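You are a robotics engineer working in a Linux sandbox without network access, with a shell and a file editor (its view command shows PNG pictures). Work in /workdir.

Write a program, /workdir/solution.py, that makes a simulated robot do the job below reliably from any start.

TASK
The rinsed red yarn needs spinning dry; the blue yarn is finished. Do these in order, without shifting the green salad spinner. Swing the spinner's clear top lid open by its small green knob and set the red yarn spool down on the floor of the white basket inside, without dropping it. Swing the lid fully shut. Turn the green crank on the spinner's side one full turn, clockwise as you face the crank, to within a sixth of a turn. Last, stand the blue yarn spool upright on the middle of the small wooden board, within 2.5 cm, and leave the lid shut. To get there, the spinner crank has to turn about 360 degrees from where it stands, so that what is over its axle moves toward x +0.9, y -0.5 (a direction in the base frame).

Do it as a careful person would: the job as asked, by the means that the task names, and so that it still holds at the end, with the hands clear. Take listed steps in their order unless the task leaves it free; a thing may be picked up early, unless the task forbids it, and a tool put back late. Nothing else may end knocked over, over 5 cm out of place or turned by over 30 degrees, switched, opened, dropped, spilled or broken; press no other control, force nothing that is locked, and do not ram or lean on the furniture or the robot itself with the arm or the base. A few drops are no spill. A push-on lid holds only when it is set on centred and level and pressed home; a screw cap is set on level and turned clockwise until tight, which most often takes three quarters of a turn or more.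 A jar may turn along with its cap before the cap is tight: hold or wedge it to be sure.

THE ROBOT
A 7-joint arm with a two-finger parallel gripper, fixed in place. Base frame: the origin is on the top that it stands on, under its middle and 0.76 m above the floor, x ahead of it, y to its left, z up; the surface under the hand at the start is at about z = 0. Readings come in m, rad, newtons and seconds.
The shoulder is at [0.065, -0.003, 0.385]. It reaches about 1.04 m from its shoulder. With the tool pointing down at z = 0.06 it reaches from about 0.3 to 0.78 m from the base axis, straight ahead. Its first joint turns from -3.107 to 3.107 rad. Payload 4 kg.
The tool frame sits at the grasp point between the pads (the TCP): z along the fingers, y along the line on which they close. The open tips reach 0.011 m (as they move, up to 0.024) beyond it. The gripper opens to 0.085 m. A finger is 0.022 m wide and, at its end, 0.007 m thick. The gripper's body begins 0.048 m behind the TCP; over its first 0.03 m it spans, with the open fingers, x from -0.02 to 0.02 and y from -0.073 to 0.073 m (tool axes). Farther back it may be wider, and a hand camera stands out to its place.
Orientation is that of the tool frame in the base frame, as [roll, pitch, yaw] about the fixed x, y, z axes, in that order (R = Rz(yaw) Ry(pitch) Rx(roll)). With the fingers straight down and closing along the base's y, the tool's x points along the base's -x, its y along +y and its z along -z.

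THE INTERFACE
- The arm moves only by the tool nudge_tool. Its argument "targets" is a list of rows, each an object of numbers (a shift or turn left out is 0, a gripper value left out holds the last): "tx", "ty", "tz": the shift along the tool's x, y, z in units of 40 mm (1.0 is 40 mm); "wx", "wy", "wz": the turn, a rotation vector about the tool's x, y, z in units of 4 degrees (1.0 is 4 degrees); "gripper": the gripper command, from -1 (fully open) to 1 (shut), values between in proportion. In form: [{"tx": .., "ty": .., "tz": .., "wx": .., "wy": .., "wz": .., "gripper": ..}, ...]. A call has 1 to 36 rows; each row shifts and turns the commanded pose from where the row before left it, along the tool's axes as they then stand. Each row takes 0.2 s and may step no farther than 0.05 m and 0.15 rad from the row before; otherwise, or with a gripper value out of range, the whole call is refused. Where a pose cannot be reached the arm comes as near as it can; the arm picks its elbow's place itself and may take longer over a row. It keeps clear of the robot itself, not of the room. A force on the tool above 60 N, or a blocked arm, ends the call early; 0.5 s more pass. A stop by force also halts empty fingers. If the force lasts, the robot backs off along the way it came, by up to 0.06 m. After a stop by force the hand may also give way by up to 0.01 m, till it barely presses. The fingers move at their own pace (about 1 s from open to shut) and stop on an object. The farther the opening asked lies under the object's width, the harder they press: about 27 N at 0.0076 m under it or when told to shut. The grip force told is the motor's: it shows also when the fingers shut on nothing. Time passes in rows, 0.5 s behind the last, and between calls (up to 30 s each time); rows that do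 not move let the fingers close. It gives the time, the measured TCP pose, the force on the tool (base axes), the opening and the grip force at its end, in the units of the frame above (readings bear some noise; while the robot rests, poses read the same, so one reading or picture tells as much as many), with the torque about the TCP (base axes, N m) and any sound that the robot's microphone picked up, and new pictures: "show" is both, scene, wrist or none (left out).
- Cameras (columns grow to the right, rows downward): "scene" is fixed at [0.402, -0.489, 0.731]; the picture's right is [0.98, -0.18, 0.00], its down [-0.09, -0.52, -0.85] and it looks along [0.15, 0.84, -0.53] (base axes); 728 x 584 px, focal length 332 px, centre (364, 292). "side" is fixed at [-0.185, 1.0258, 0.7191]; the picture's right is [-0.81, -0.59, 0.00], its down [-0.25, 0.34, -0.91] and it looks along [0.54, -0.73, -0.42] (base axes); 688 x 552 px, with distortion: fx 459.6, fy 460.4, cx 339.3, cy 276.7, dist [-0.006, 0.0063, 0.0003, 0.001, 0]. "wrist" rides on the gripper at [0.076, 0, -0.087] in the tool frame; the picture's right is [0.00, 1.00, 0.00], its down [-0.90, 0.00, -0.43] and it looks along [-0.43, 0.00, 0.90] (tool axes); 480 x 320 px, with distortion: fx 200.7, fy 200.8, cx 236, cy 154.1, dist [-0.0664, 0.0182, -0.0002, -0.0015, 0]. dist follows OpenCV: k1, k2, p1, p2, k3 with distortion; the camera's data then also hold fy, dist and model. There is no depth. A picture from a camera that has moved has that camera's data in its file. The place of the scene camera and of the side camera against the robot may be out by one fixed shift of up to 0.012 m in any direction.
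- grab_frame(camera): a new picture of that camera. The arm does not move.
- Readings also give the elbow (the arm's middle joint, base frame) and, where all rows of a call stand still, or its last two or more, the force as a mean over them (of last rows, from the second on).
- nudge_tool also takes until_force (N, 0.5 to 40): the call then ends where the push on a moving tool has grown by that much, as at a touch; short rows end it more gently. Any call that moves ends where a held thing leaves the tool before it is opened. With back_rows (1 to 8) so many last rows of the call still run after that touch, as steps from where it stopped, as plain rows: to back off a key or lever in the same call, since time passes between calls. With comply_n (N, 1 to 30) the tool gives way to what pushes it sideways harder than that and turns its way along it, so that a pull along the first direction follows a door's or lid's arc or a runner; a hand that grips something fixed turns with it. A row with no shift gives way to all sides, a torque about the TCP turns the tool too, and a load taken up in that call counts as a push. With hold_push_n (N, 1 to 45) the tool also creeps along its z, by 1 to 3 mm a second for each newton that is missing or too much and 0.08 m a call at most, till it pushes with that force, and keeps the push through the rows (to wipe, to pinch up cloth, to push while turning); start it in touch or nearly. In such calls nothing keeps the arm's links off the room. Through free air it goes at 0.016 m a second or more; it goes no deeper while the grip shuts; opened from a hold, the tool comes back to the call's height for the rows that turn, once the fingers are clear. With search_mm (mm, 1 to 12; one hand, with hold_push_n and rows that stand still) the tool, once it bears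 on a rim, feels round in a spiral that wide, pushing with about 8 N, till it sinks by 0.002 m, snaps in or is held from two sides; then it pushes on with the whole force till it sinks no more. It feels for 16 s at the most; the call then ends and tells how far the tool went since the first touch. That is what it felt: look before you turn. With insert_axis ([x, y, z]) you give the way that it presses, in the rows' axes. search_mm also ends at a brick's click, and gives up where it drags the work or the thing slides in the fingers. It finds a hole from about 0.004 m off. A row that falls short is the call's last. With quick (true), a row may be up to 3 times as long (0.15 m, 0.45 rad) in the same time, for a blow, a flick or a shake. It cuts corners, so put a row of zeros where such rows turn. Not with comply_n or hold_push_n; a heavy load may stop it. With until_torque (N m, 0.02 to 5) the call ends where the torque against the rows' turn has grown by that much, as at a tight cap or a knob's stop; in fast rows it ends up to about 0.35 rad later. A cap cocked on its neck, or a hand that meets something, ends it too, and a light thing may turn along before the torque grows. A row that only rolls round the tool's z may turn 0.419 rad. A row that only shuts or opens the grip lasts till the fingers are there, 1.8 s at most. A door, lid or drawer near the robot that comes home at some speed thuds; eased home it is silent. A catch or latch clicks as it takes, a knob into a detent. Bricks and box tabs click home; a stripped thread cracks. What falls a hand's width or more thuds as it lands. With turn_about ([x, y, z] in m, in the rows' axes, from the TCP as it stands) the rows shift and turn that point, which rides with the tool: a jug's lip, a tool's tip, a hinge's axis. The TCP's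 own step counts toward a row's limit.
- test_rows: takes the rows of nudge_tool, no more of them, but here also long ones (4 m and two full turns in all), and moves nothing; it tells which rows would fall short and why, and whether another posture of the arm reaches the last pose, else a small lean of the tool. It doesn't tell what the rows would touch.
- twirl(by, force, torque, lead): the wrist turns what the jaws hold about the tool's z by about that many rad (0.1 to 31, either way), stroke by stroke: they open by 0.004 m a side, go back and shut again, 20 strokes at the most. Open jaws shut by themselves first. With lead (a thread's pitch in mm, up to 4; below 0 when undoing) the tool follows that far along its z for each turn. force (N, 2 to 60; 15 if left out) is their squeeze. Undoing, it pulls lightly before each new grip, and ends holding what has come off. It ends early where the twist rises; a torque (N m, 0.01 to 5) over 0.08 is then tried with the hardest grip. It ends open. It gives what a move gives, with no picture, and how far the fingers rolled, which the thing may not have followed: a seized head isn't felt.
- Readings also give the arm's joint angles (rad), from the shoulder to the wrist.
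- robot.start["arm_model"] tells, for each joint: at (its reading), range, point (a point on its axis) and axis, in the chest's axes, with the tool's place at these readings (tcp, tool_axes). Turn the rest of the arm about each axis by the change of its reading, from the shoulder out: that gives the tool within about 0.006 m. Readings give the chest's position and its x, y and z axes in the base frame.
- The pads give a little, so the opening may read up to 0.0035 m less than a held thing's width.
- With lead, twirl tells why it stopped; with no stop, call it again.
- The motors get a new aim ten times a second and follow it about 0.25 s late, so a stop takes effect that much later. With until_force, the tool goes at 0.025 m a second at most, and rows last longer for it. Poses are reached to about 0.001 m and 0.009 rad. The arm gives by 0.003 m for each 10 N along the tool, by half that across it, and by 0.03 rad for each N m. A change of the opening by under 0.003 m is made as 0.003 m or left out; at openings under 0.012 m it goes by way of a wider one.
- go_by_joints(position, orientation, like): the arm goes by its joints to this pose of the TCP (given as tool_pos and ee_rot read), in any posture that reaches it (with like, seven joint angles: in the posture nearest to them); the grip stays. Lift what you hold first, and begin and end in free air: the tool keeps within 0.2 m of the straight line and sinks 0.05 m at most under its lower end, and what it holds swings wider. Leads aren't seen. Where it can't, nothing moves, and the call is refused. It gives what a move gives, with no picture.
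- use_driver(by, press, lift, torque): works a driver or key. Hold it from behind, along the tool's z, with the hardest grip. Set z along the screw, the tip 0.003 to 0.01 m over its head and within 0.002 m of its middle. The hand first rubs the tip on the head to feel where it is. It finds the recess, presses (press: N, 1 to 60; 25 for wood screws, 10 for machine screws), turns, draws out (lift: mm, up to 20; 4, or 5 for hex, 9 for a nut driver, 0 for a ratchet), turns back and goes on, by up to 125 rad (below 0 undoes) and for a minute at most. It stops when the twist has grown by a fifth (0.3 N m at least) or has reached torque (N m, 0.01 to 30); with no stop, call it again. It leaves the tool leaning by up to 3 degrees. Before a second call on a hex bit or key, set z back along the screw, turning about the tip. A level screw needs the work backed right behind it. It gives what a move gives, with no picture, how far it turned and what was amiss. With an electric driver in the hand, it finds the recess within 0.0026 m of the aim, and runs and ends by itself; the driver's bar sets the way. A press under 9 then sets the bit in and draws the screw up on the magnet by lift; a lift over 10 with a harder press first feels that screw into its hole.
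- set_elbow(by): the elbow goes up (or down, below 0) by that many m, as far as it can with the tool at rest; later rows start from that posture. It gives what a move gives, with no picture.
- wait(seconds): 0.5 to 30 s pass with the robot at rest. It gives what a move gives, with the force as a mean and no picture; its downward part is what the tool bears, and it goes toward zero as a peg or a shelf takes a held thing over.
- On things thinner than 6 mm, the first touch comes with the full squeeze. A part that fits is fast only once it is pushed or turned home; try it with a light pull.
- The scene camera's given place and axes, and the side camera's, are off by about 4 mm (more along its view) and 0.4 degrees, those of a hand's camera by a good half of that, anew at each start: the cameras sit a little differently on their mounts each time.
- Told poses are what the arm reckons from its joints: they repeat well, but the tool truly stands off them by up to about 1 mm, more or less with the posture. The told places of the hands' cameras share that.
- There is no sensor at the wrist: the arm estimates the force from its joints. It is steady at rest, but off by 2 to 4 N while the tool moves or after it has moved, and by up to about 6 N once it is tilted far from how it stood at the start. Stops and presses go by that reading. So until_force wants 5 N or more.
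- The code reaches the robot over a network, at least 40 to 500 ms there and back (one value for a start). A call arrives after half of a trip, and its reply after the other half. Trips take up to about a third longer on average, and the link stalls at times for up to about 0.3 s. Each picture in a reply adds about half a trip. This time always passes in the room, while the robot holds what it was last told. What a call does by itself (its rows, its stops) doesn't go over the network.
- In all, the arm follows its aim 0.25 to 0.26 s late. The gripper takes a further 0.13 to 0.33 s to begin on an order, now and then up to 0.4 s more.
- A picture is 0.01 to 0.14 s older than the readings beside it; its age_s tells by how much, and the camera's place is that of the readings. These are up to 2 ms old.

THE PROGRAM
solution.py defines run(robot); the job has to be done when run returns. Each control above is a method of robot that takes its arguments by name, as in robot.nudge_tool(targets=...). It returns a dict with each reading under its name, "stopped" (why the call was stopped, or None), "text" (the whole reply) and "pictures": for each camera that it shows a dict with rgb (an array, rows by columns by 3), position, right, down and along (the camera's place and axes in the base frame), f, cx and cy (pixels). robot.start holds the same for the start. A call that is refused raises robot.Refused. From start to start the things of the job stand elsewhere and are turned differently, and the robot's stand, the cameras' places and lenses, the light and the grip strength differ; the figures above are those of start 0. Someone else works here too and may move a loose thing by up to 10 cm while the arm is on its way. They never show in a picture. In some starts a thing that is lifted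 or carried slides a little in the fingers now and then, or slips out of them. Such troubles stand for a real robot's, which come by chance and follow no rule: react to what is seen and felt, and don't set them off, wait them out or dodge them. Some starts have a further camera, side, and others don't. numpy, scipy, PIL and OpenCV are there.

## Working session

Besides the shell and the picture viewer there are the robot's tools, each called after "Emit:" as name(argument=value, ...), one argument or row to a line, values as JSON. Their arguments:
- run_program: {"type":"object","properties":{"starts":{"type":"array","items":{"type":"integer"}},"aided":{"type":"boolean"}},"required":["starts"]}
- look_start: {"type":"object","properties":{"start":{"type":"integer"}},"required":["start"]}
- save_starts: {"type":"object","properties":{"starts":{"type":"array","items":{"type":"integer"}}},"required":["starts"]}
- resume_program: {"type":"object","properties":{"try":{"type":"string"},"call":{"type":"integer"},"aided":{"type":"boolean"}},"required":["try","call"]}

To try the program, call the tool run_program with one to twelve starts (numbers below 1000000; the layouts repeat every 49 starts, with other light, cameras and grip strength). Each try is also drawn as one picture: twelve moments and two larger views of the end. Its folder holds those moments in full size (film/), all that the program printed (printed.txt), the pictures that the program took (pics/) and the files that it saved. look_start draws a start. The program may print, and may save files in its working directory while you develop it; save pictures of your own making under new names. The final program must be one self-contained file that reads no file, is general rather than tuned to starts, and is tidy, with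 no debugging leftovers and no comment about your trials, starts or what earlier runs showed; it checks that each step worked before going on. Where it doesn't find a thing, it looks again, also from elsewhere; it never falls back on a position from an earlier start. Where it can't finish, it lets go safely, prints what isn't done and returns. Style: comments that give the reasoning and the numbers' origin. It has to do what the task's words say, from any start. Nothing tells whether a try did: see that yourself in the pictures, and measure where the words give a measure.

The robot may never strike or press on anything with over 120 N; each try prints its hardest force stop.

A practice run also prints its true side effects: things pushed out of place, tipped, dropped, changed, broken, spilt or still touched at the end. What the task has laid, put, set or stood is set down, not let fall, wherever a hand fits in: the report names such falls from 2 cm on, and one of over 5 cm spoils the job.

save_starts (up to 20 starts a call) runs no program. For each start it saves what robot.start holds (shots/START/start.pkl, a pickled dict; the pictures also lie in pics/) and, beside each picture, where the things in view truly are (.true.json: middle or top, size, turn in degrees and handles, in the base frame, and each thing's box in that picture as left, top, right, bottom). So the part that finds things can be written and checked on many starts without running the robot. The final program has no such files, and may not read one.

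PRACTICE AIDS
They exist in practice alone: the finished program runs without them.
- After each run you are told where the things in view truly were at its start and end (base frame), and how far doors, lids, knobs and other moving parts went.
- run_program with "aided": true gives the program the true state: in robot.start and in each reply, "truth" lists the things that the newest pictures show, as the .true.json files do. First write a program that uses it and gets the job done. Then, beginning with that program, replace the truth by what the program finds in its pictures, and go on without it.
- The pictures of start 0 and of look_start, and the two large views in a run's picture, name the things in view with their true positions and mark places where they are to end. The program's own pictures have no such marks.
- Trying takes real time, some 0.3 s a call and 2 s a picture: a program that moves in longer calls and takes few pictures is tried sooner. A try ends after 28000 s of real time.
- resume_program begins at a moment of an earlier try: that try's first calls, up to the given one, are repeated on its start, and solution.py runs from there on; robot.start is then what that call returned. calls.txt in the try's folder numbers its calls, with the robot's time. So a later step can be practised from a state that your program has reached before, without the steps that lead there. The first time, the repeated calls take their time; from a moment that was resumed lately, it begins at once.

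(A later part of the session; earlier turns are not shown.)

```bash
cd /workdir; cat > common.py <<'E'
import pickle,json,numpy as np,glob
def load(s):
    d=pickle.load(open(f'/workdir/shots/{s}/start.pkl','rb'))
    th={}
    for f in glob.glob(f'/workdir/shots/{s}/pics/*.true.json'):
        for t in json.load(open(f))['things']:
            th[(t['name'],tuple(t.get('centre',t.get('top'))))]=t
    return d,list(th.values())
E
cat > tab.py <<'E'
from common import *
for s in range(36):
    d,th=load(s)
    g=lambda n:[t for t in th if t['name']==n]
    lid=g('spinner lid')[0]; 
    cr=g('spinner crank')
    c=np.array(lid['centre']); ax=np.array(lid['axis'])
    r=np.hypot(*c[:2]); az=np.arctan2(c[1],c[0])
    out=np.arctan2(-ax[1],-ax[0])
    rel=(np.degrees(out-az)+180)%360-180
    print(s,'z0 %.2f'%(c[2]-.246),'spin',c[:2],'r %.2f az %.0f'%(r,np.degrees(az)),'crank dir %.0f rel %.0f'%(np.degrees(out),rel), 'cr',cr and (cr[0]['handles'][0],cr[0]['now']),'sp',[ (t['centre'][:2],round(float(np.hypot(*t['centre'][:2])),2)) for t in g('yarn spool')],'bd',[(t['centre'][:2],round(float(np.hypot(*t['centre'][:2])),2)) for t in g('breakfast board')],list(d['pictures']), set(t['name'] for t in th)-{'spinner lid','spinner crank','yarn spool','breakfast board','spinner basket'})
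E
python3 tab.py
python3 - <<'E'
from PIL import Image
for k in range(3):
    W=Image.new('RGB',(728*3*2//3*1,584*4*2//3))
    W=Image.new('RGB',(485*4,389*3))
    for i in range(12):
        s=k*12+i
        im=Image.open(f'/workdir/shots/{s}/pics/000_scene.png').resize((485,389))
        W.paste(im,((i%4)*485,(i//4)*389))
    W.save(f'/workdir/pics/m{k}.png')
E
```

```text
0 z0 0.00 spin [0.546 0.037] r 0.55 az 4 crank dir -118 rel -122 cr ([0.461, -0.13, 0.029], -0.0) sp [([0.399, 0.273], 0.48), ([0.62, 0.41], 0.74)] bd [([0.22, 0.535], 0.58)] ['scene', 'wrist', 'side'] set()
1 z0 0.00 spin [0.352 0.38 ] r 0.52 az 47 crank dir -161 rel 152 cr ([0.175, 0.315, 0.029], -0.0) sp [([0.616, 0.24], 0.66), ([0.389, -0.023], 0.39)] bd [([0.808, -0.026], 0.81)] ['scene', 'wrist', 'side'] set()
2 z0 0.00 spin [0.463 0.33 ] r 0.57 az 35 crank dir 126 rel 91 cr ([0.35, 0.48, 0.029], -0.0) sp [([0.751, 0.036], 0.75), ([0.365, -0.078], 0.37)] bd [([0.653, -0.274], 0.71)] ['scene', 'wrist', 'side'] set()
3 z0 0.00 spin [ 0.354 -0.113] r 0.37 az -18 crank dir 84 rel 102 cr ([0.37, 0.075, 0.029], -0.0) sp [([0.505, 0.184], 0.54), ([0.692, 0.109], 0.7)] bd [([0.66, 0.44], 0.79)] ['scene', 'wrist', 'side'] set()
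4 z0 0.00 spin [0.585 0.172] r 0.61 az 16 crank dir 134 rel 118 cr ([0.452, 0.305, 0.029], -0.0) sp [([0.786, 0.107], 0.79), ([0.657, -0.217], 0.69)] bd [([0.886, 0.039], 0.89)] ['scene', 'wrist', 'side'] set()
5 z0 0.00 spin [0.493 0.268] r 0.56 az 29 crank dir -161 rel 170 cr ([0.316, 0.205, 0.029], -0.0) sp [([0.745, 0.134], 0.76), ([0.515, -0.119], 0.53)] bd [([0.824, -0.101], 0.83)] ['scene', 'wrist', 'side'] set()
6 z0 0.30 spin [0.615 0.221] r 0.65 az 20 crank dir 3 rel -16 cr ([0.803, 0.235, 0.329], -0.0) sp [([0.659, 0.02], 0.66), ([0.374, -0.01], 0.37)] bd [([0.851, -0.227], 0.88)] ['scene', 'wrist', 'side'] {'salad spinner'}
7 z0 0.00 spin [0.443 0.219] r 0.49 az 26 crank dir 31 rel 5 cr ([0.602, 0.319, 0.029], -0.0) sp [([0.656, 0.099], 0.66), ([0.464, -0.181], 0.5)] bd [([0.735, -0.109], 0.74)] ['scene', 'wrist', 'side'] set()
8 z0 0.30 spin [0.594 0.347] r 0.69 az 30 crank dir -123 rel -153 cr ([0.494, 0.187, 0.329], -0.0) sp [([0.833, 0.031], 0.83), ([0.573, -0.071], 0.58)] bd [([0.806, -0.17], 0.82)] ['scene', 'wrist', 'side'] set()
9 z0 0.00 spin [0.437 0.186] r 0.47 az 23 crank dir -38 rel -61 cr ([0.586, 0.072, 0.029], -0.0) sp [([0.792, 0.129], 0.8), ([0.594, -0.195], 0.63)] bd [([0.824, -0.1], 0.83)] ['scene', 'wrist', 'side'] set()
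10 z0 0.00 spin [ 0.61  -0.051] r 0.61 az -5 crank dir -23 rel -19 cr ([0.783, -0.123, 0.029], -0.0) sp [([0.697, -0.315], 0.76), ([0.371, -0.372], 0.53)] bd [([0.591, -0.518], 0.79)] ['scene', 'wrist', 'side'] set()
11 z0 0.00 spin [0.44  0.081] r 0.45 az 10 crank dir -29 rel -40 cr ([0.605, -0.009, 0.029], -0.0) sp [([0.504, 0.34], 0.61), ([0.805, 0.11], 0.81)] bd [([0.695, 0.531], 0.87)] ['scene', 'wrist', 'side'] set()
12 z0 0.00 spin [0.449 0.19 ] r 0.49 az 23 crank dir 6 rel -17 cr ([0.636, 0.211, 0.029], -0.0) sp [([0.728, 0.011], 0.73), ([0.601, -0.151], 0.62)] bd [([0.885, -0.144], 0.9)] ['scene', 'wrist', 'side'] set()
13 z0 0.00 spin [0.672 0.175] r 0.69 az 15 crank dir 131 rel 117 cr ([0.546, 0.315, 0.029], -0.0) sp [([0.612, -0.083], 0.62), ([0.392, 0.066], 0.4)] bd [([0.363, -0.407], 0.55)] ['scene', 'wrist', 'side'] set()
14 z0 0.00 spin [0.732 0.342] r 0.81 az 25 crank dir -153 rel -178 cr ([0.565, 0.255, 0.029], -0.0) sp [([0.604, 0.023], 0.6), ([0.351, 0.222], 0.42)] bd [([0.374, -0.133], 0.4)] ['scene', 'wrist', 'side'] set()
15 z0 0.00 spin [0.426 0.016] r 0.43 az 2 crank dir 125 rel 123 cr ([0.315, 0.169, 0.029], -0.0) sp [([0.47, 0.331], 0.57), ([0.728, 0.297], 0.79)] bd [([0.517, 0.641], 0.82)] ['scene', 'wrist', 'side'] set()
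16 z0 0.00 spin [0.53  0.163] r 0.55 az 17 crank dir 131 rel 114 cr ([0.403, 0.302, 0.029], -0.0) sp [([0.815, 0.195], 0.84), ([0.794, -0.131], 0.8)] bd [([0.891, 0.035], 0.89)] ['scene', 'wrist', 'side'] set()
17 z0 0.00 spin [0.434 0.016] r 0.43 az 2 crank dir 25 rel 23 cr ([0.604, 0.098, 0.029], -0.0) sp [([0.672, -0.303], 0.74), ([0.297, -0.36], 0.47)] bd [([0.699, -0.464], 0.84)] ['scene', 'wrist', 'side'] set()
18 z0 0.00 spin [0.533 0.086] r 0.54 az 9 crank dir 64 rel 55 cr ([0.613, 0.257, 0.029], -0.0) sp [([0.721, -0.028], 0.72), ([0.525, -0.33], 0.62)] bd [([0.885, -0.004], 0.89)] ['scene', 'wrist', 'side'] set()
19 z0 0.00 spin [0.482 0.013] r 0.48 az 2 crank dir -11 rel -13 cr ([0.667, -0.021, 0.029], -0.0) sp [([0.44, 0.43], 0.62), ([0.731, 0.191], 0.76)] bd [([0.558, 0.513], 0.76)] ['scene', 'wrist', 'side'] set()
20 z0 0.00 spin [0.48 0.06] r 0.48 az 7 crank dir 56 rel 49 cr ([0.583, 0.217, 0.029], -0.0) sp [([0.747, -0.08], 0.75), ([0.686, -0.168], 0.71)] bd [([0.888, 0.013], 0.89)] ['scene', 'wrist', 'side'] set()
21 z0 0.00 spin [0.551 0.083] r 0.56 az 9 crank dir 41 rel 33 cr ([0.69, 0.209, 0.029], -0.0) sp [([0.866, 0.015], 0.87), ([0.617, -0.287], 0.68)] bd [([0.879, -0.172], 0.9)] ['scene', 'wrist', 'side'] set()
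22 z0 0.00 spin [0.438 0.101] r 0.45 az 13 crank dir 30 rel 17 cr ([0.6, 0.197, 0.029], -0.0) sp [([0.503, 0.491], 0.7), ([0.782, 0.28], 0.83)] bd [([0.631, 0.6], 0.87)] ['scene', 'wrist', 'side'] set()
23 z0 0.00 spin [0.341 0.129] r 0.36 az 21 crank dir 154 rel 133 cr ([0.171, 0.208, 0.029], -0.0) sp [([0.654, 0.002], 0.65), ([0.521, -0.241], 0.57)] bd [([0.89, -0.008], 0.89)] ['scene', 'wrist', 'side'] set()
24 z0 0.00 spin [0.569 0.293] r 0.64 az 27 crank dir -175 rel 157 cr ([0.382, 0.275, 0.029], -0.0) sp [([0.805, 0.128], 0.82), ([0.696, -0.036], 0.7)] bd [([0.919, 0.006], 0.92)] ['scene', 'wrist', 'side'] set()
25 z0 0.00 spin [0.465 0.645] r 0.80 az 54 crank dir -161 rel 144 cr ([0.288, 0.581, 0.029], -0.0) sp [([0.531, 0.396], 0.66), ([0.364, 0.324], 0.49)] bd [([0.678, 0.145], 0.69)] ['scene', 'wrist', 'side'] set()
26 z0 0.00 spin [0.657 0.297] r 0.72 az 24 crank dir -177 rel 159 cr ([0.469, 0.284, 0.029], -0.0) sp [([0.769, 0.051], 0.77), ([0.386, -0.02], 0.39)] bd [([0.719, -0.273], 0.77)] ['scene', 'wrist', 'side'] set()
27 z0 0.00 spin [0.409 0.154] r 0.44 az 21 crank dir 95 rel 74 cr ([0.39, 0.341, 0.029], -0.0) sp [([0.638, 0.253], 0.69), ([0.715, -0.126], 0.73)] bd [([0.8, 0.174], 0.82)] ['scene', 'wrist', 'side'] set()
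28 z0 0.00 spin [0.52 0.06] r 0.52 az 7 crank dir -43 rel -50 cr ([0.659, -0.066, 0.029], -0.0) sp [([0.412, 0.307], 0.51), ([0.699, 0.167], 0.72)] bd [([0.541, 0.61], 0.82)] ['scene', 'wrist', 'side'] set()
29 z0 0.00 spin [0.337 0.392] r 0.52 az 49 crank dir -61 rel -111 cr ([0.43, 0.229, 0.029], -0.0) sp [([0.078, 0.564], 0.57), ([0.443, 0.667], 0.8)] bd [([-0.021, 0.784], 0.78)] ['scene', 'wrist', 'side'] set()
30 z0 0.00 spin [0.413 0.122] r 0.43 az 16 crank dir 37 rel 20 cr ([0.561, 0.238, 0.029], -0.0) sp [([0.494, 0.447], 0.67), ([0.762, 0.348], 0.84)] bd [([0.508, 0.631], 0.81)] ['scene', 'wrist', 'side'] set()
31 z0 0.00 spin [0.332 0.345] r 0.48 az 46 crank dir -37 rel -83 cr ([0.484, 0.233, 0.029], -0.0) sp [([0.151, 0.637], 0.65), ([0.445, 0.708], 0.84)] bd [([0.186, 0.826], 0.85)] ['scene', 'wrist', 'side'] set()
32 z0 0.00 spin [0.317 0.216] r 0.38 az 34 crank dir 163 rel 128 cr ([0.136, 0.269, 0.029], -0.0) sp [([0.63, 0.452], 0.78), ([0.675, 0.047], 0.68)] bd [([0.72, 0.297], 0.78)] ['scene', 'wrist', 'side'] set()
33 z0 0.00 spin [0.308 0.203] r 0.37 az 33 crank dir 106 rel 72 cr ([0.254, 0.383, 0.029], -0.0) sp [([0.607, 0.091], 0.61), ([0.531, -0.146], 0.55)] bd [([0.826, 0.078], 0.83)] ['scene', 'wrist', 'side'] set()
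34 z0 0.00 spin [0.458 0.031] r 0.46 az 4 crank dir 17 rel 13 cr ([0.637, 0.089, 0.029], -0.0) sp [([0.695, 0.13], 0.71), ([0.749, -0.169], 0.77)] bd [([0.715, 0.28], 0.77)] ['scene', 'wrist', 'side'] set()
35 z0 0.00 spin [0.396 0.166] r 0.43 az 23 crank dir 123 rel 100 cr ([0.292, 0.323, 0.029], -0.0) sp [([0.697, 0.13], 0.71), ([0.507, -0.114], 0.52)] bd [([0.846, -0.079], 0.85)] ['scene', 'wrist', 'side'] set()
```

View /workdir/pics/m0.png

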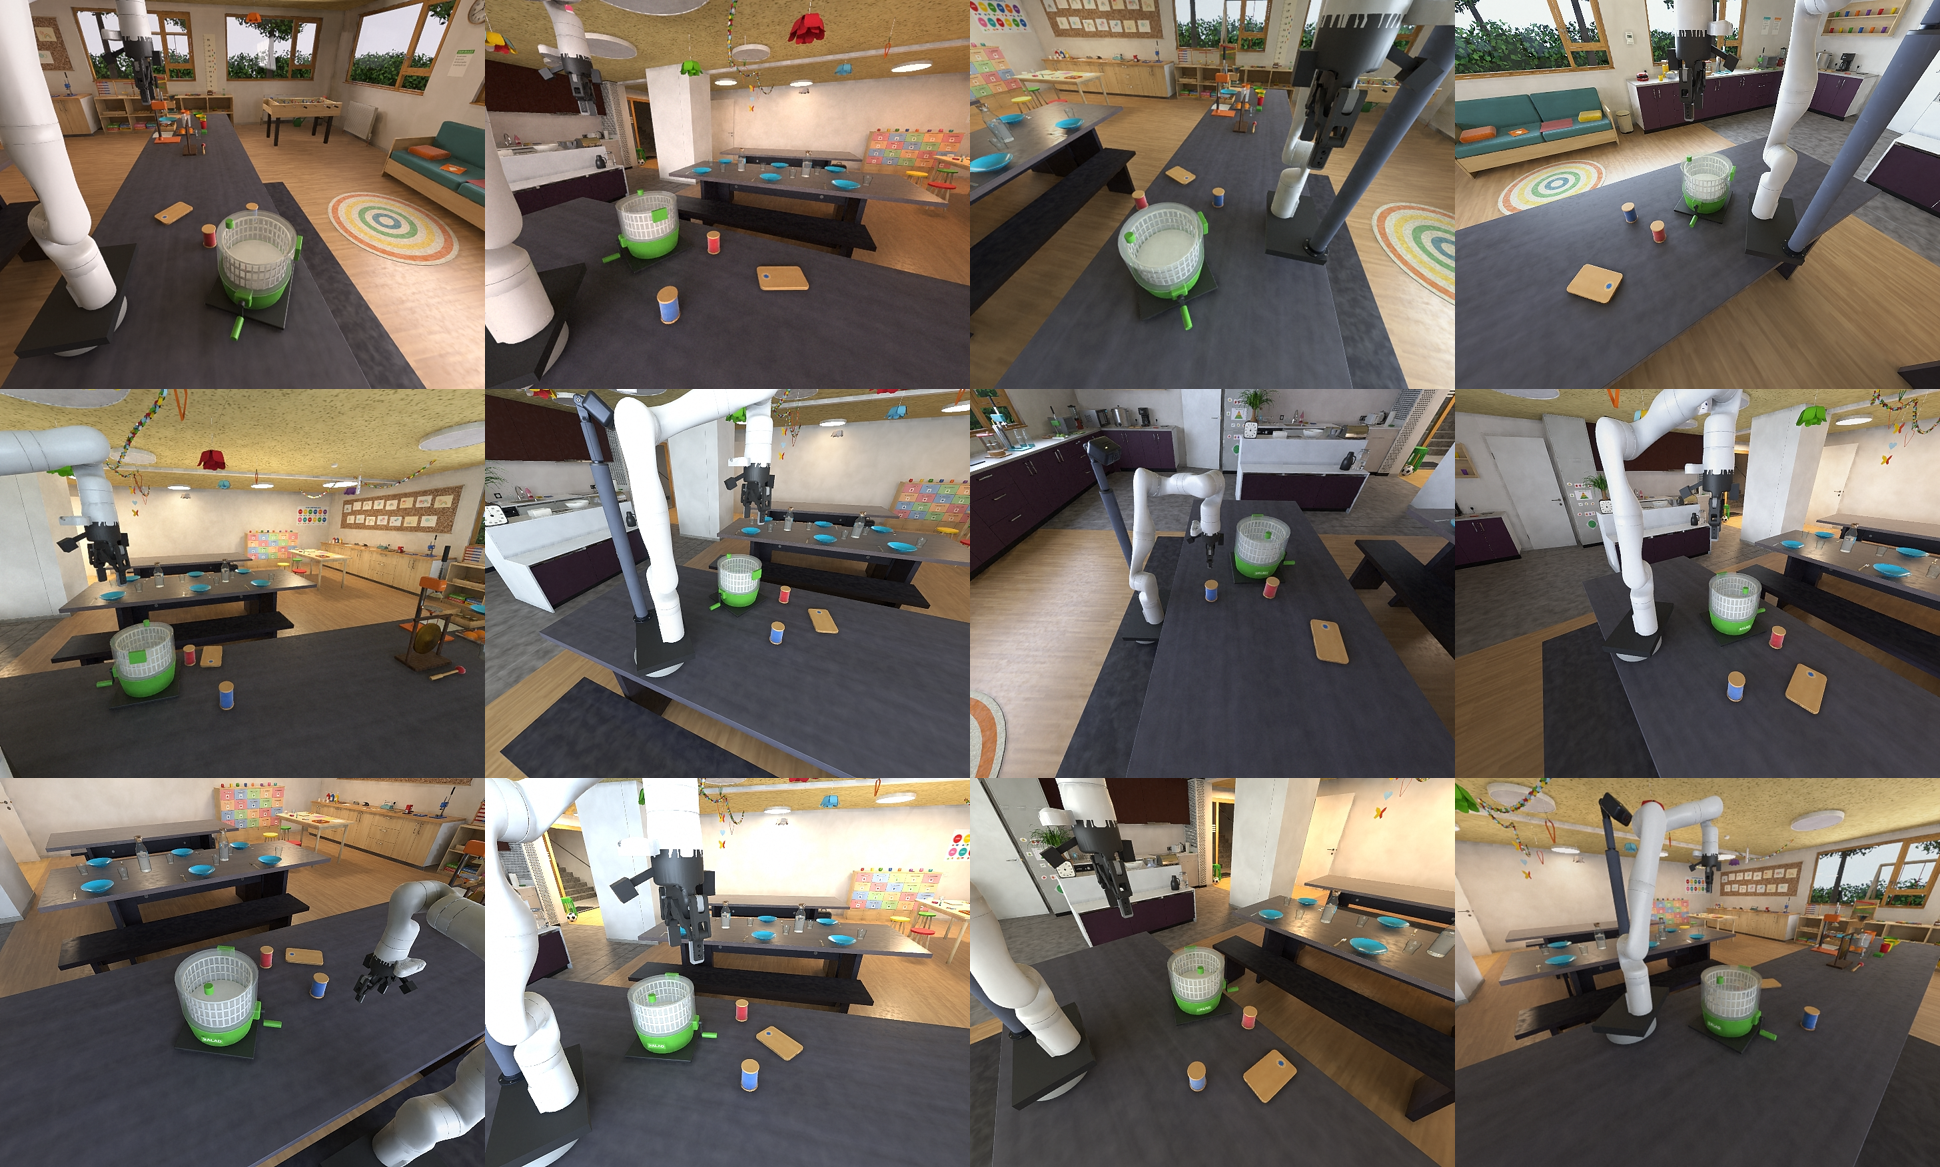

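View /workdir/pics/m1.png

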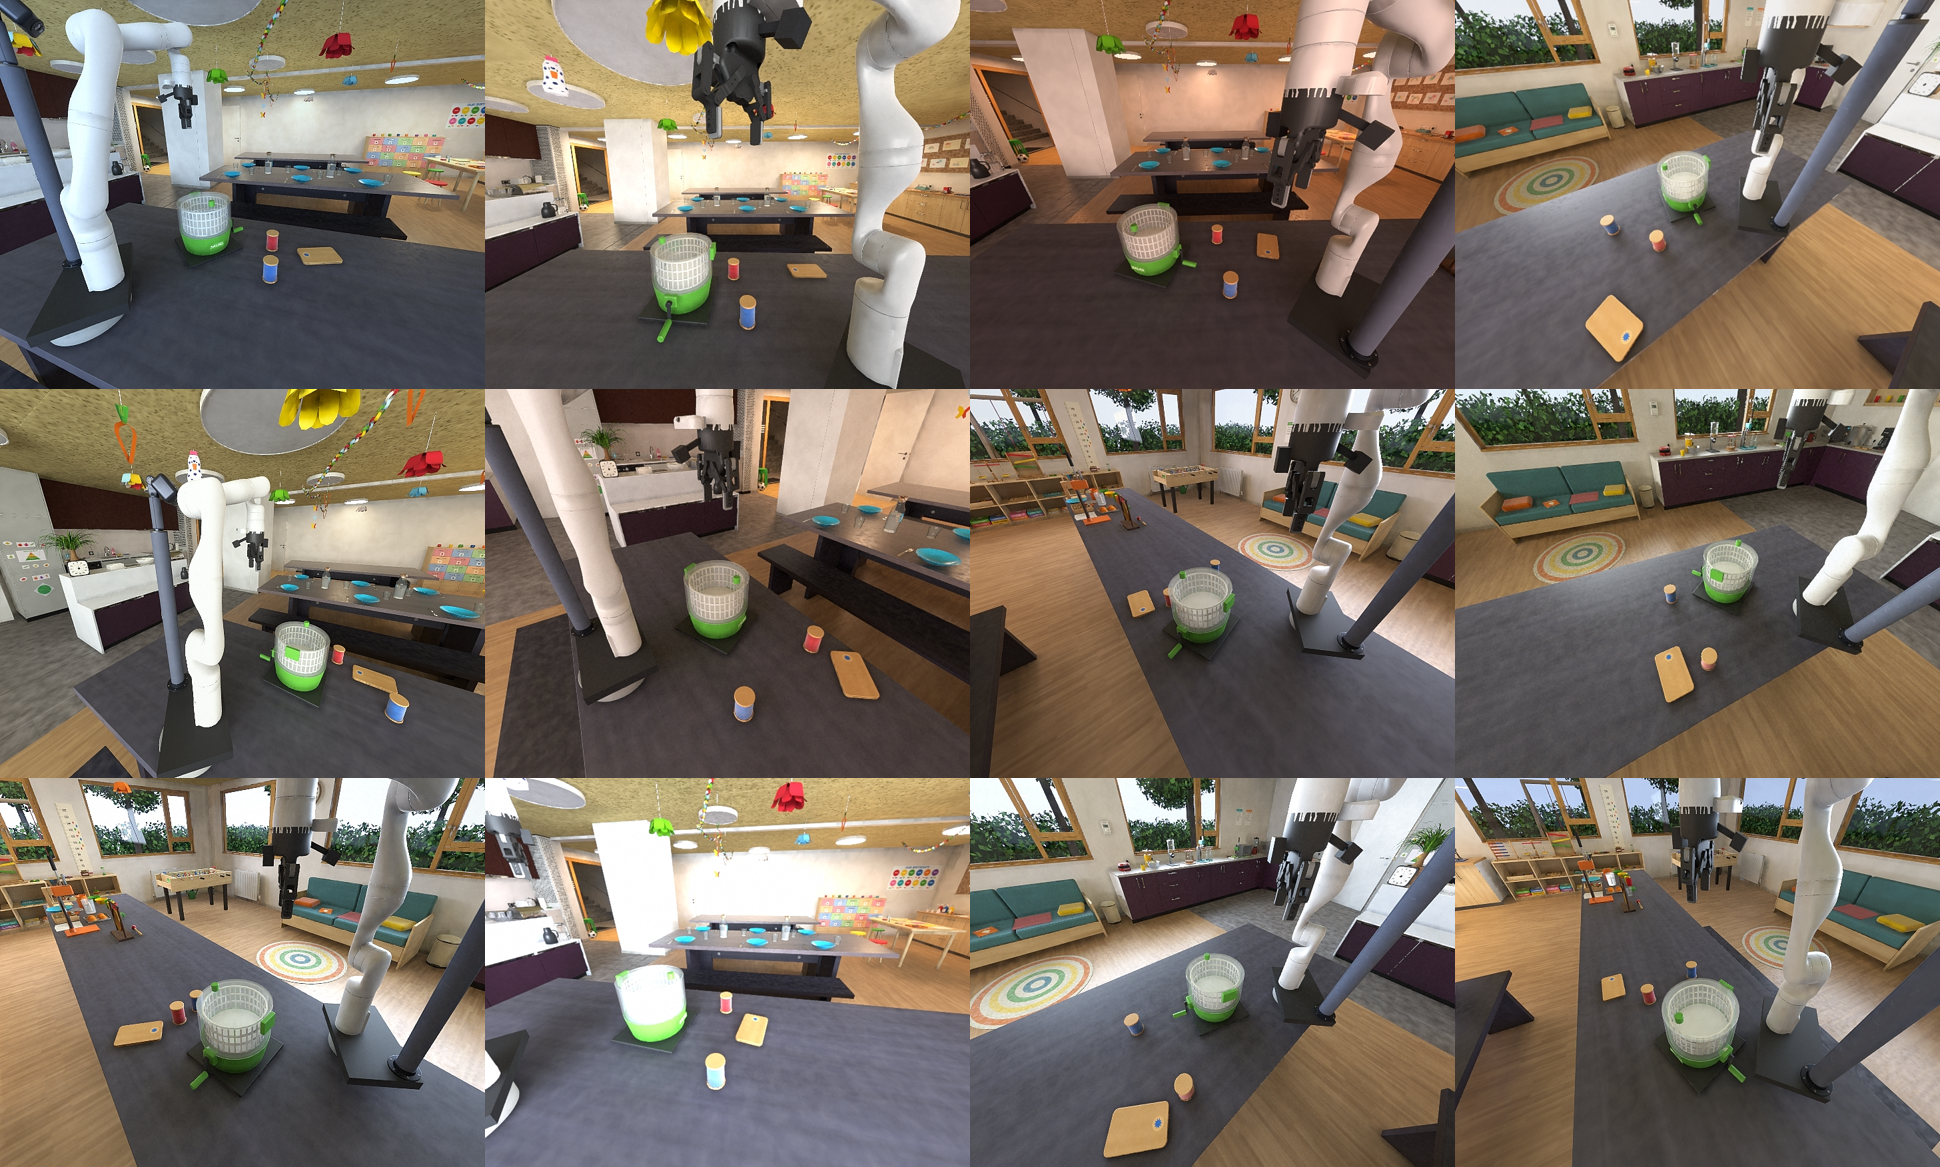

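View /workdir/pics/m2.png

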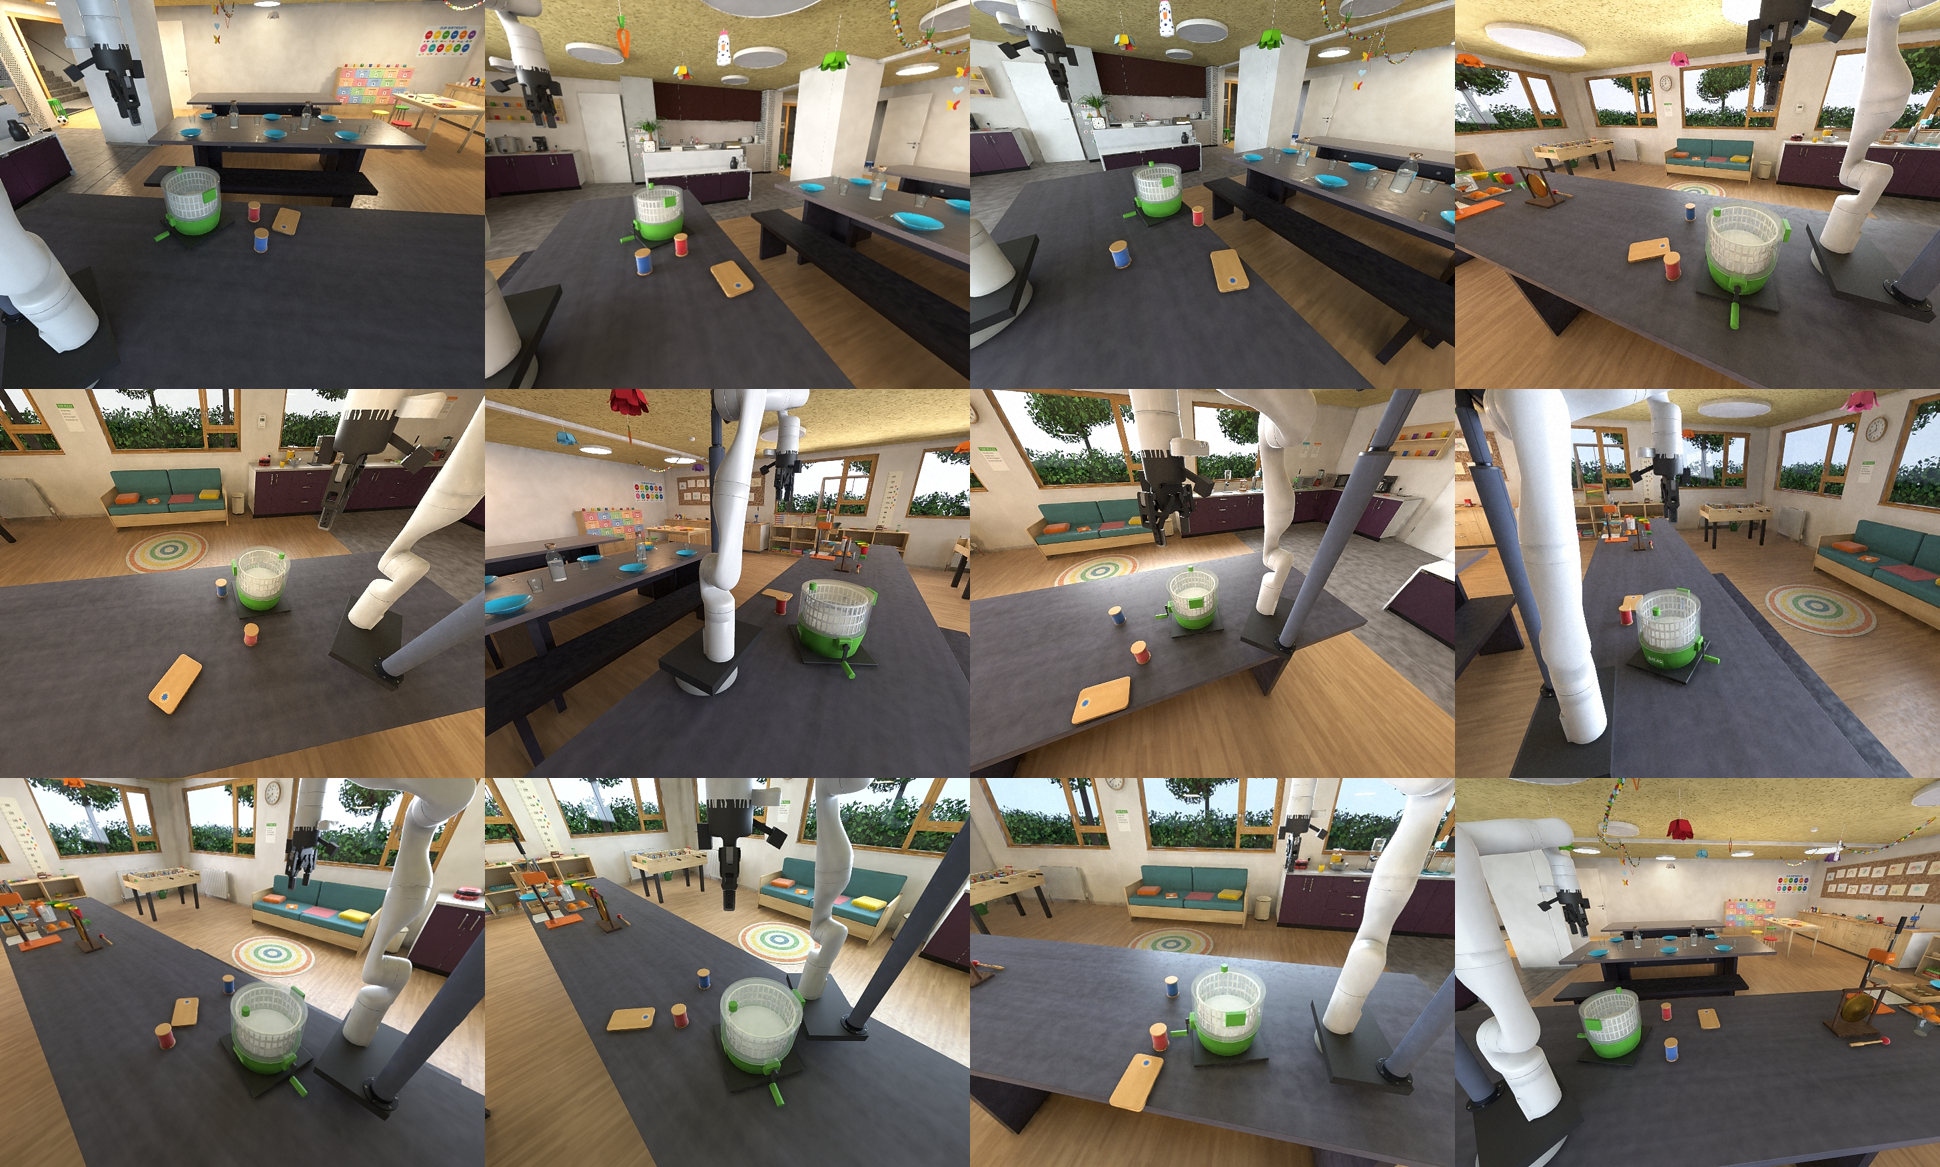

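```bash
cd /workdir; python3 - <<'E'
from PIL import Image
import json
ims=[]
for s,c in [(0,'scene'),(2,'scene'),(8,'scene'),(13,'scene'),(20,'scene'),(27,'scene'),(2,'side'),(5,'side'),(18,'side'),(9,'side'),(13,'side'),(4,'side')]:
    t=json.load(open(f'shots/{s}/pics/000_{c}.true.json'))['things']
    b=[x for x in t if x['name']=='spinner lid'][0]['box']
    w=b[2]-b[0]; cx=(b[0]+b[2])/2; cy=(b[1]+b[3])/2+w*.45
    im=Image.open(f'shots/{s}/pics/000_{c}.png').crop((int(cx-w),int(cy-w),int(cx+w),int(cy+w))).resize((480,480),Image.LANCZOS)
    ims.append(im)
W=Image.new('RGB',(1920,1440))
for i,im in enumerate(ims): W.paste(im,((i%4)*480,(i//4)*480))
W.save('pics/crop.png')
W=Image.new('RGB',(1920,1280))
for i,s in enumerate([0,1,2,3,4,5,6,8,12,14,21,23,24,25,29,33]): W.paste(Image.open(f'shots/{s}/pics/000_wrist.png'),((i%4)*480,(i//4)*320))
W.save('pics/wr.png')
E
```

```text
(no output)
```

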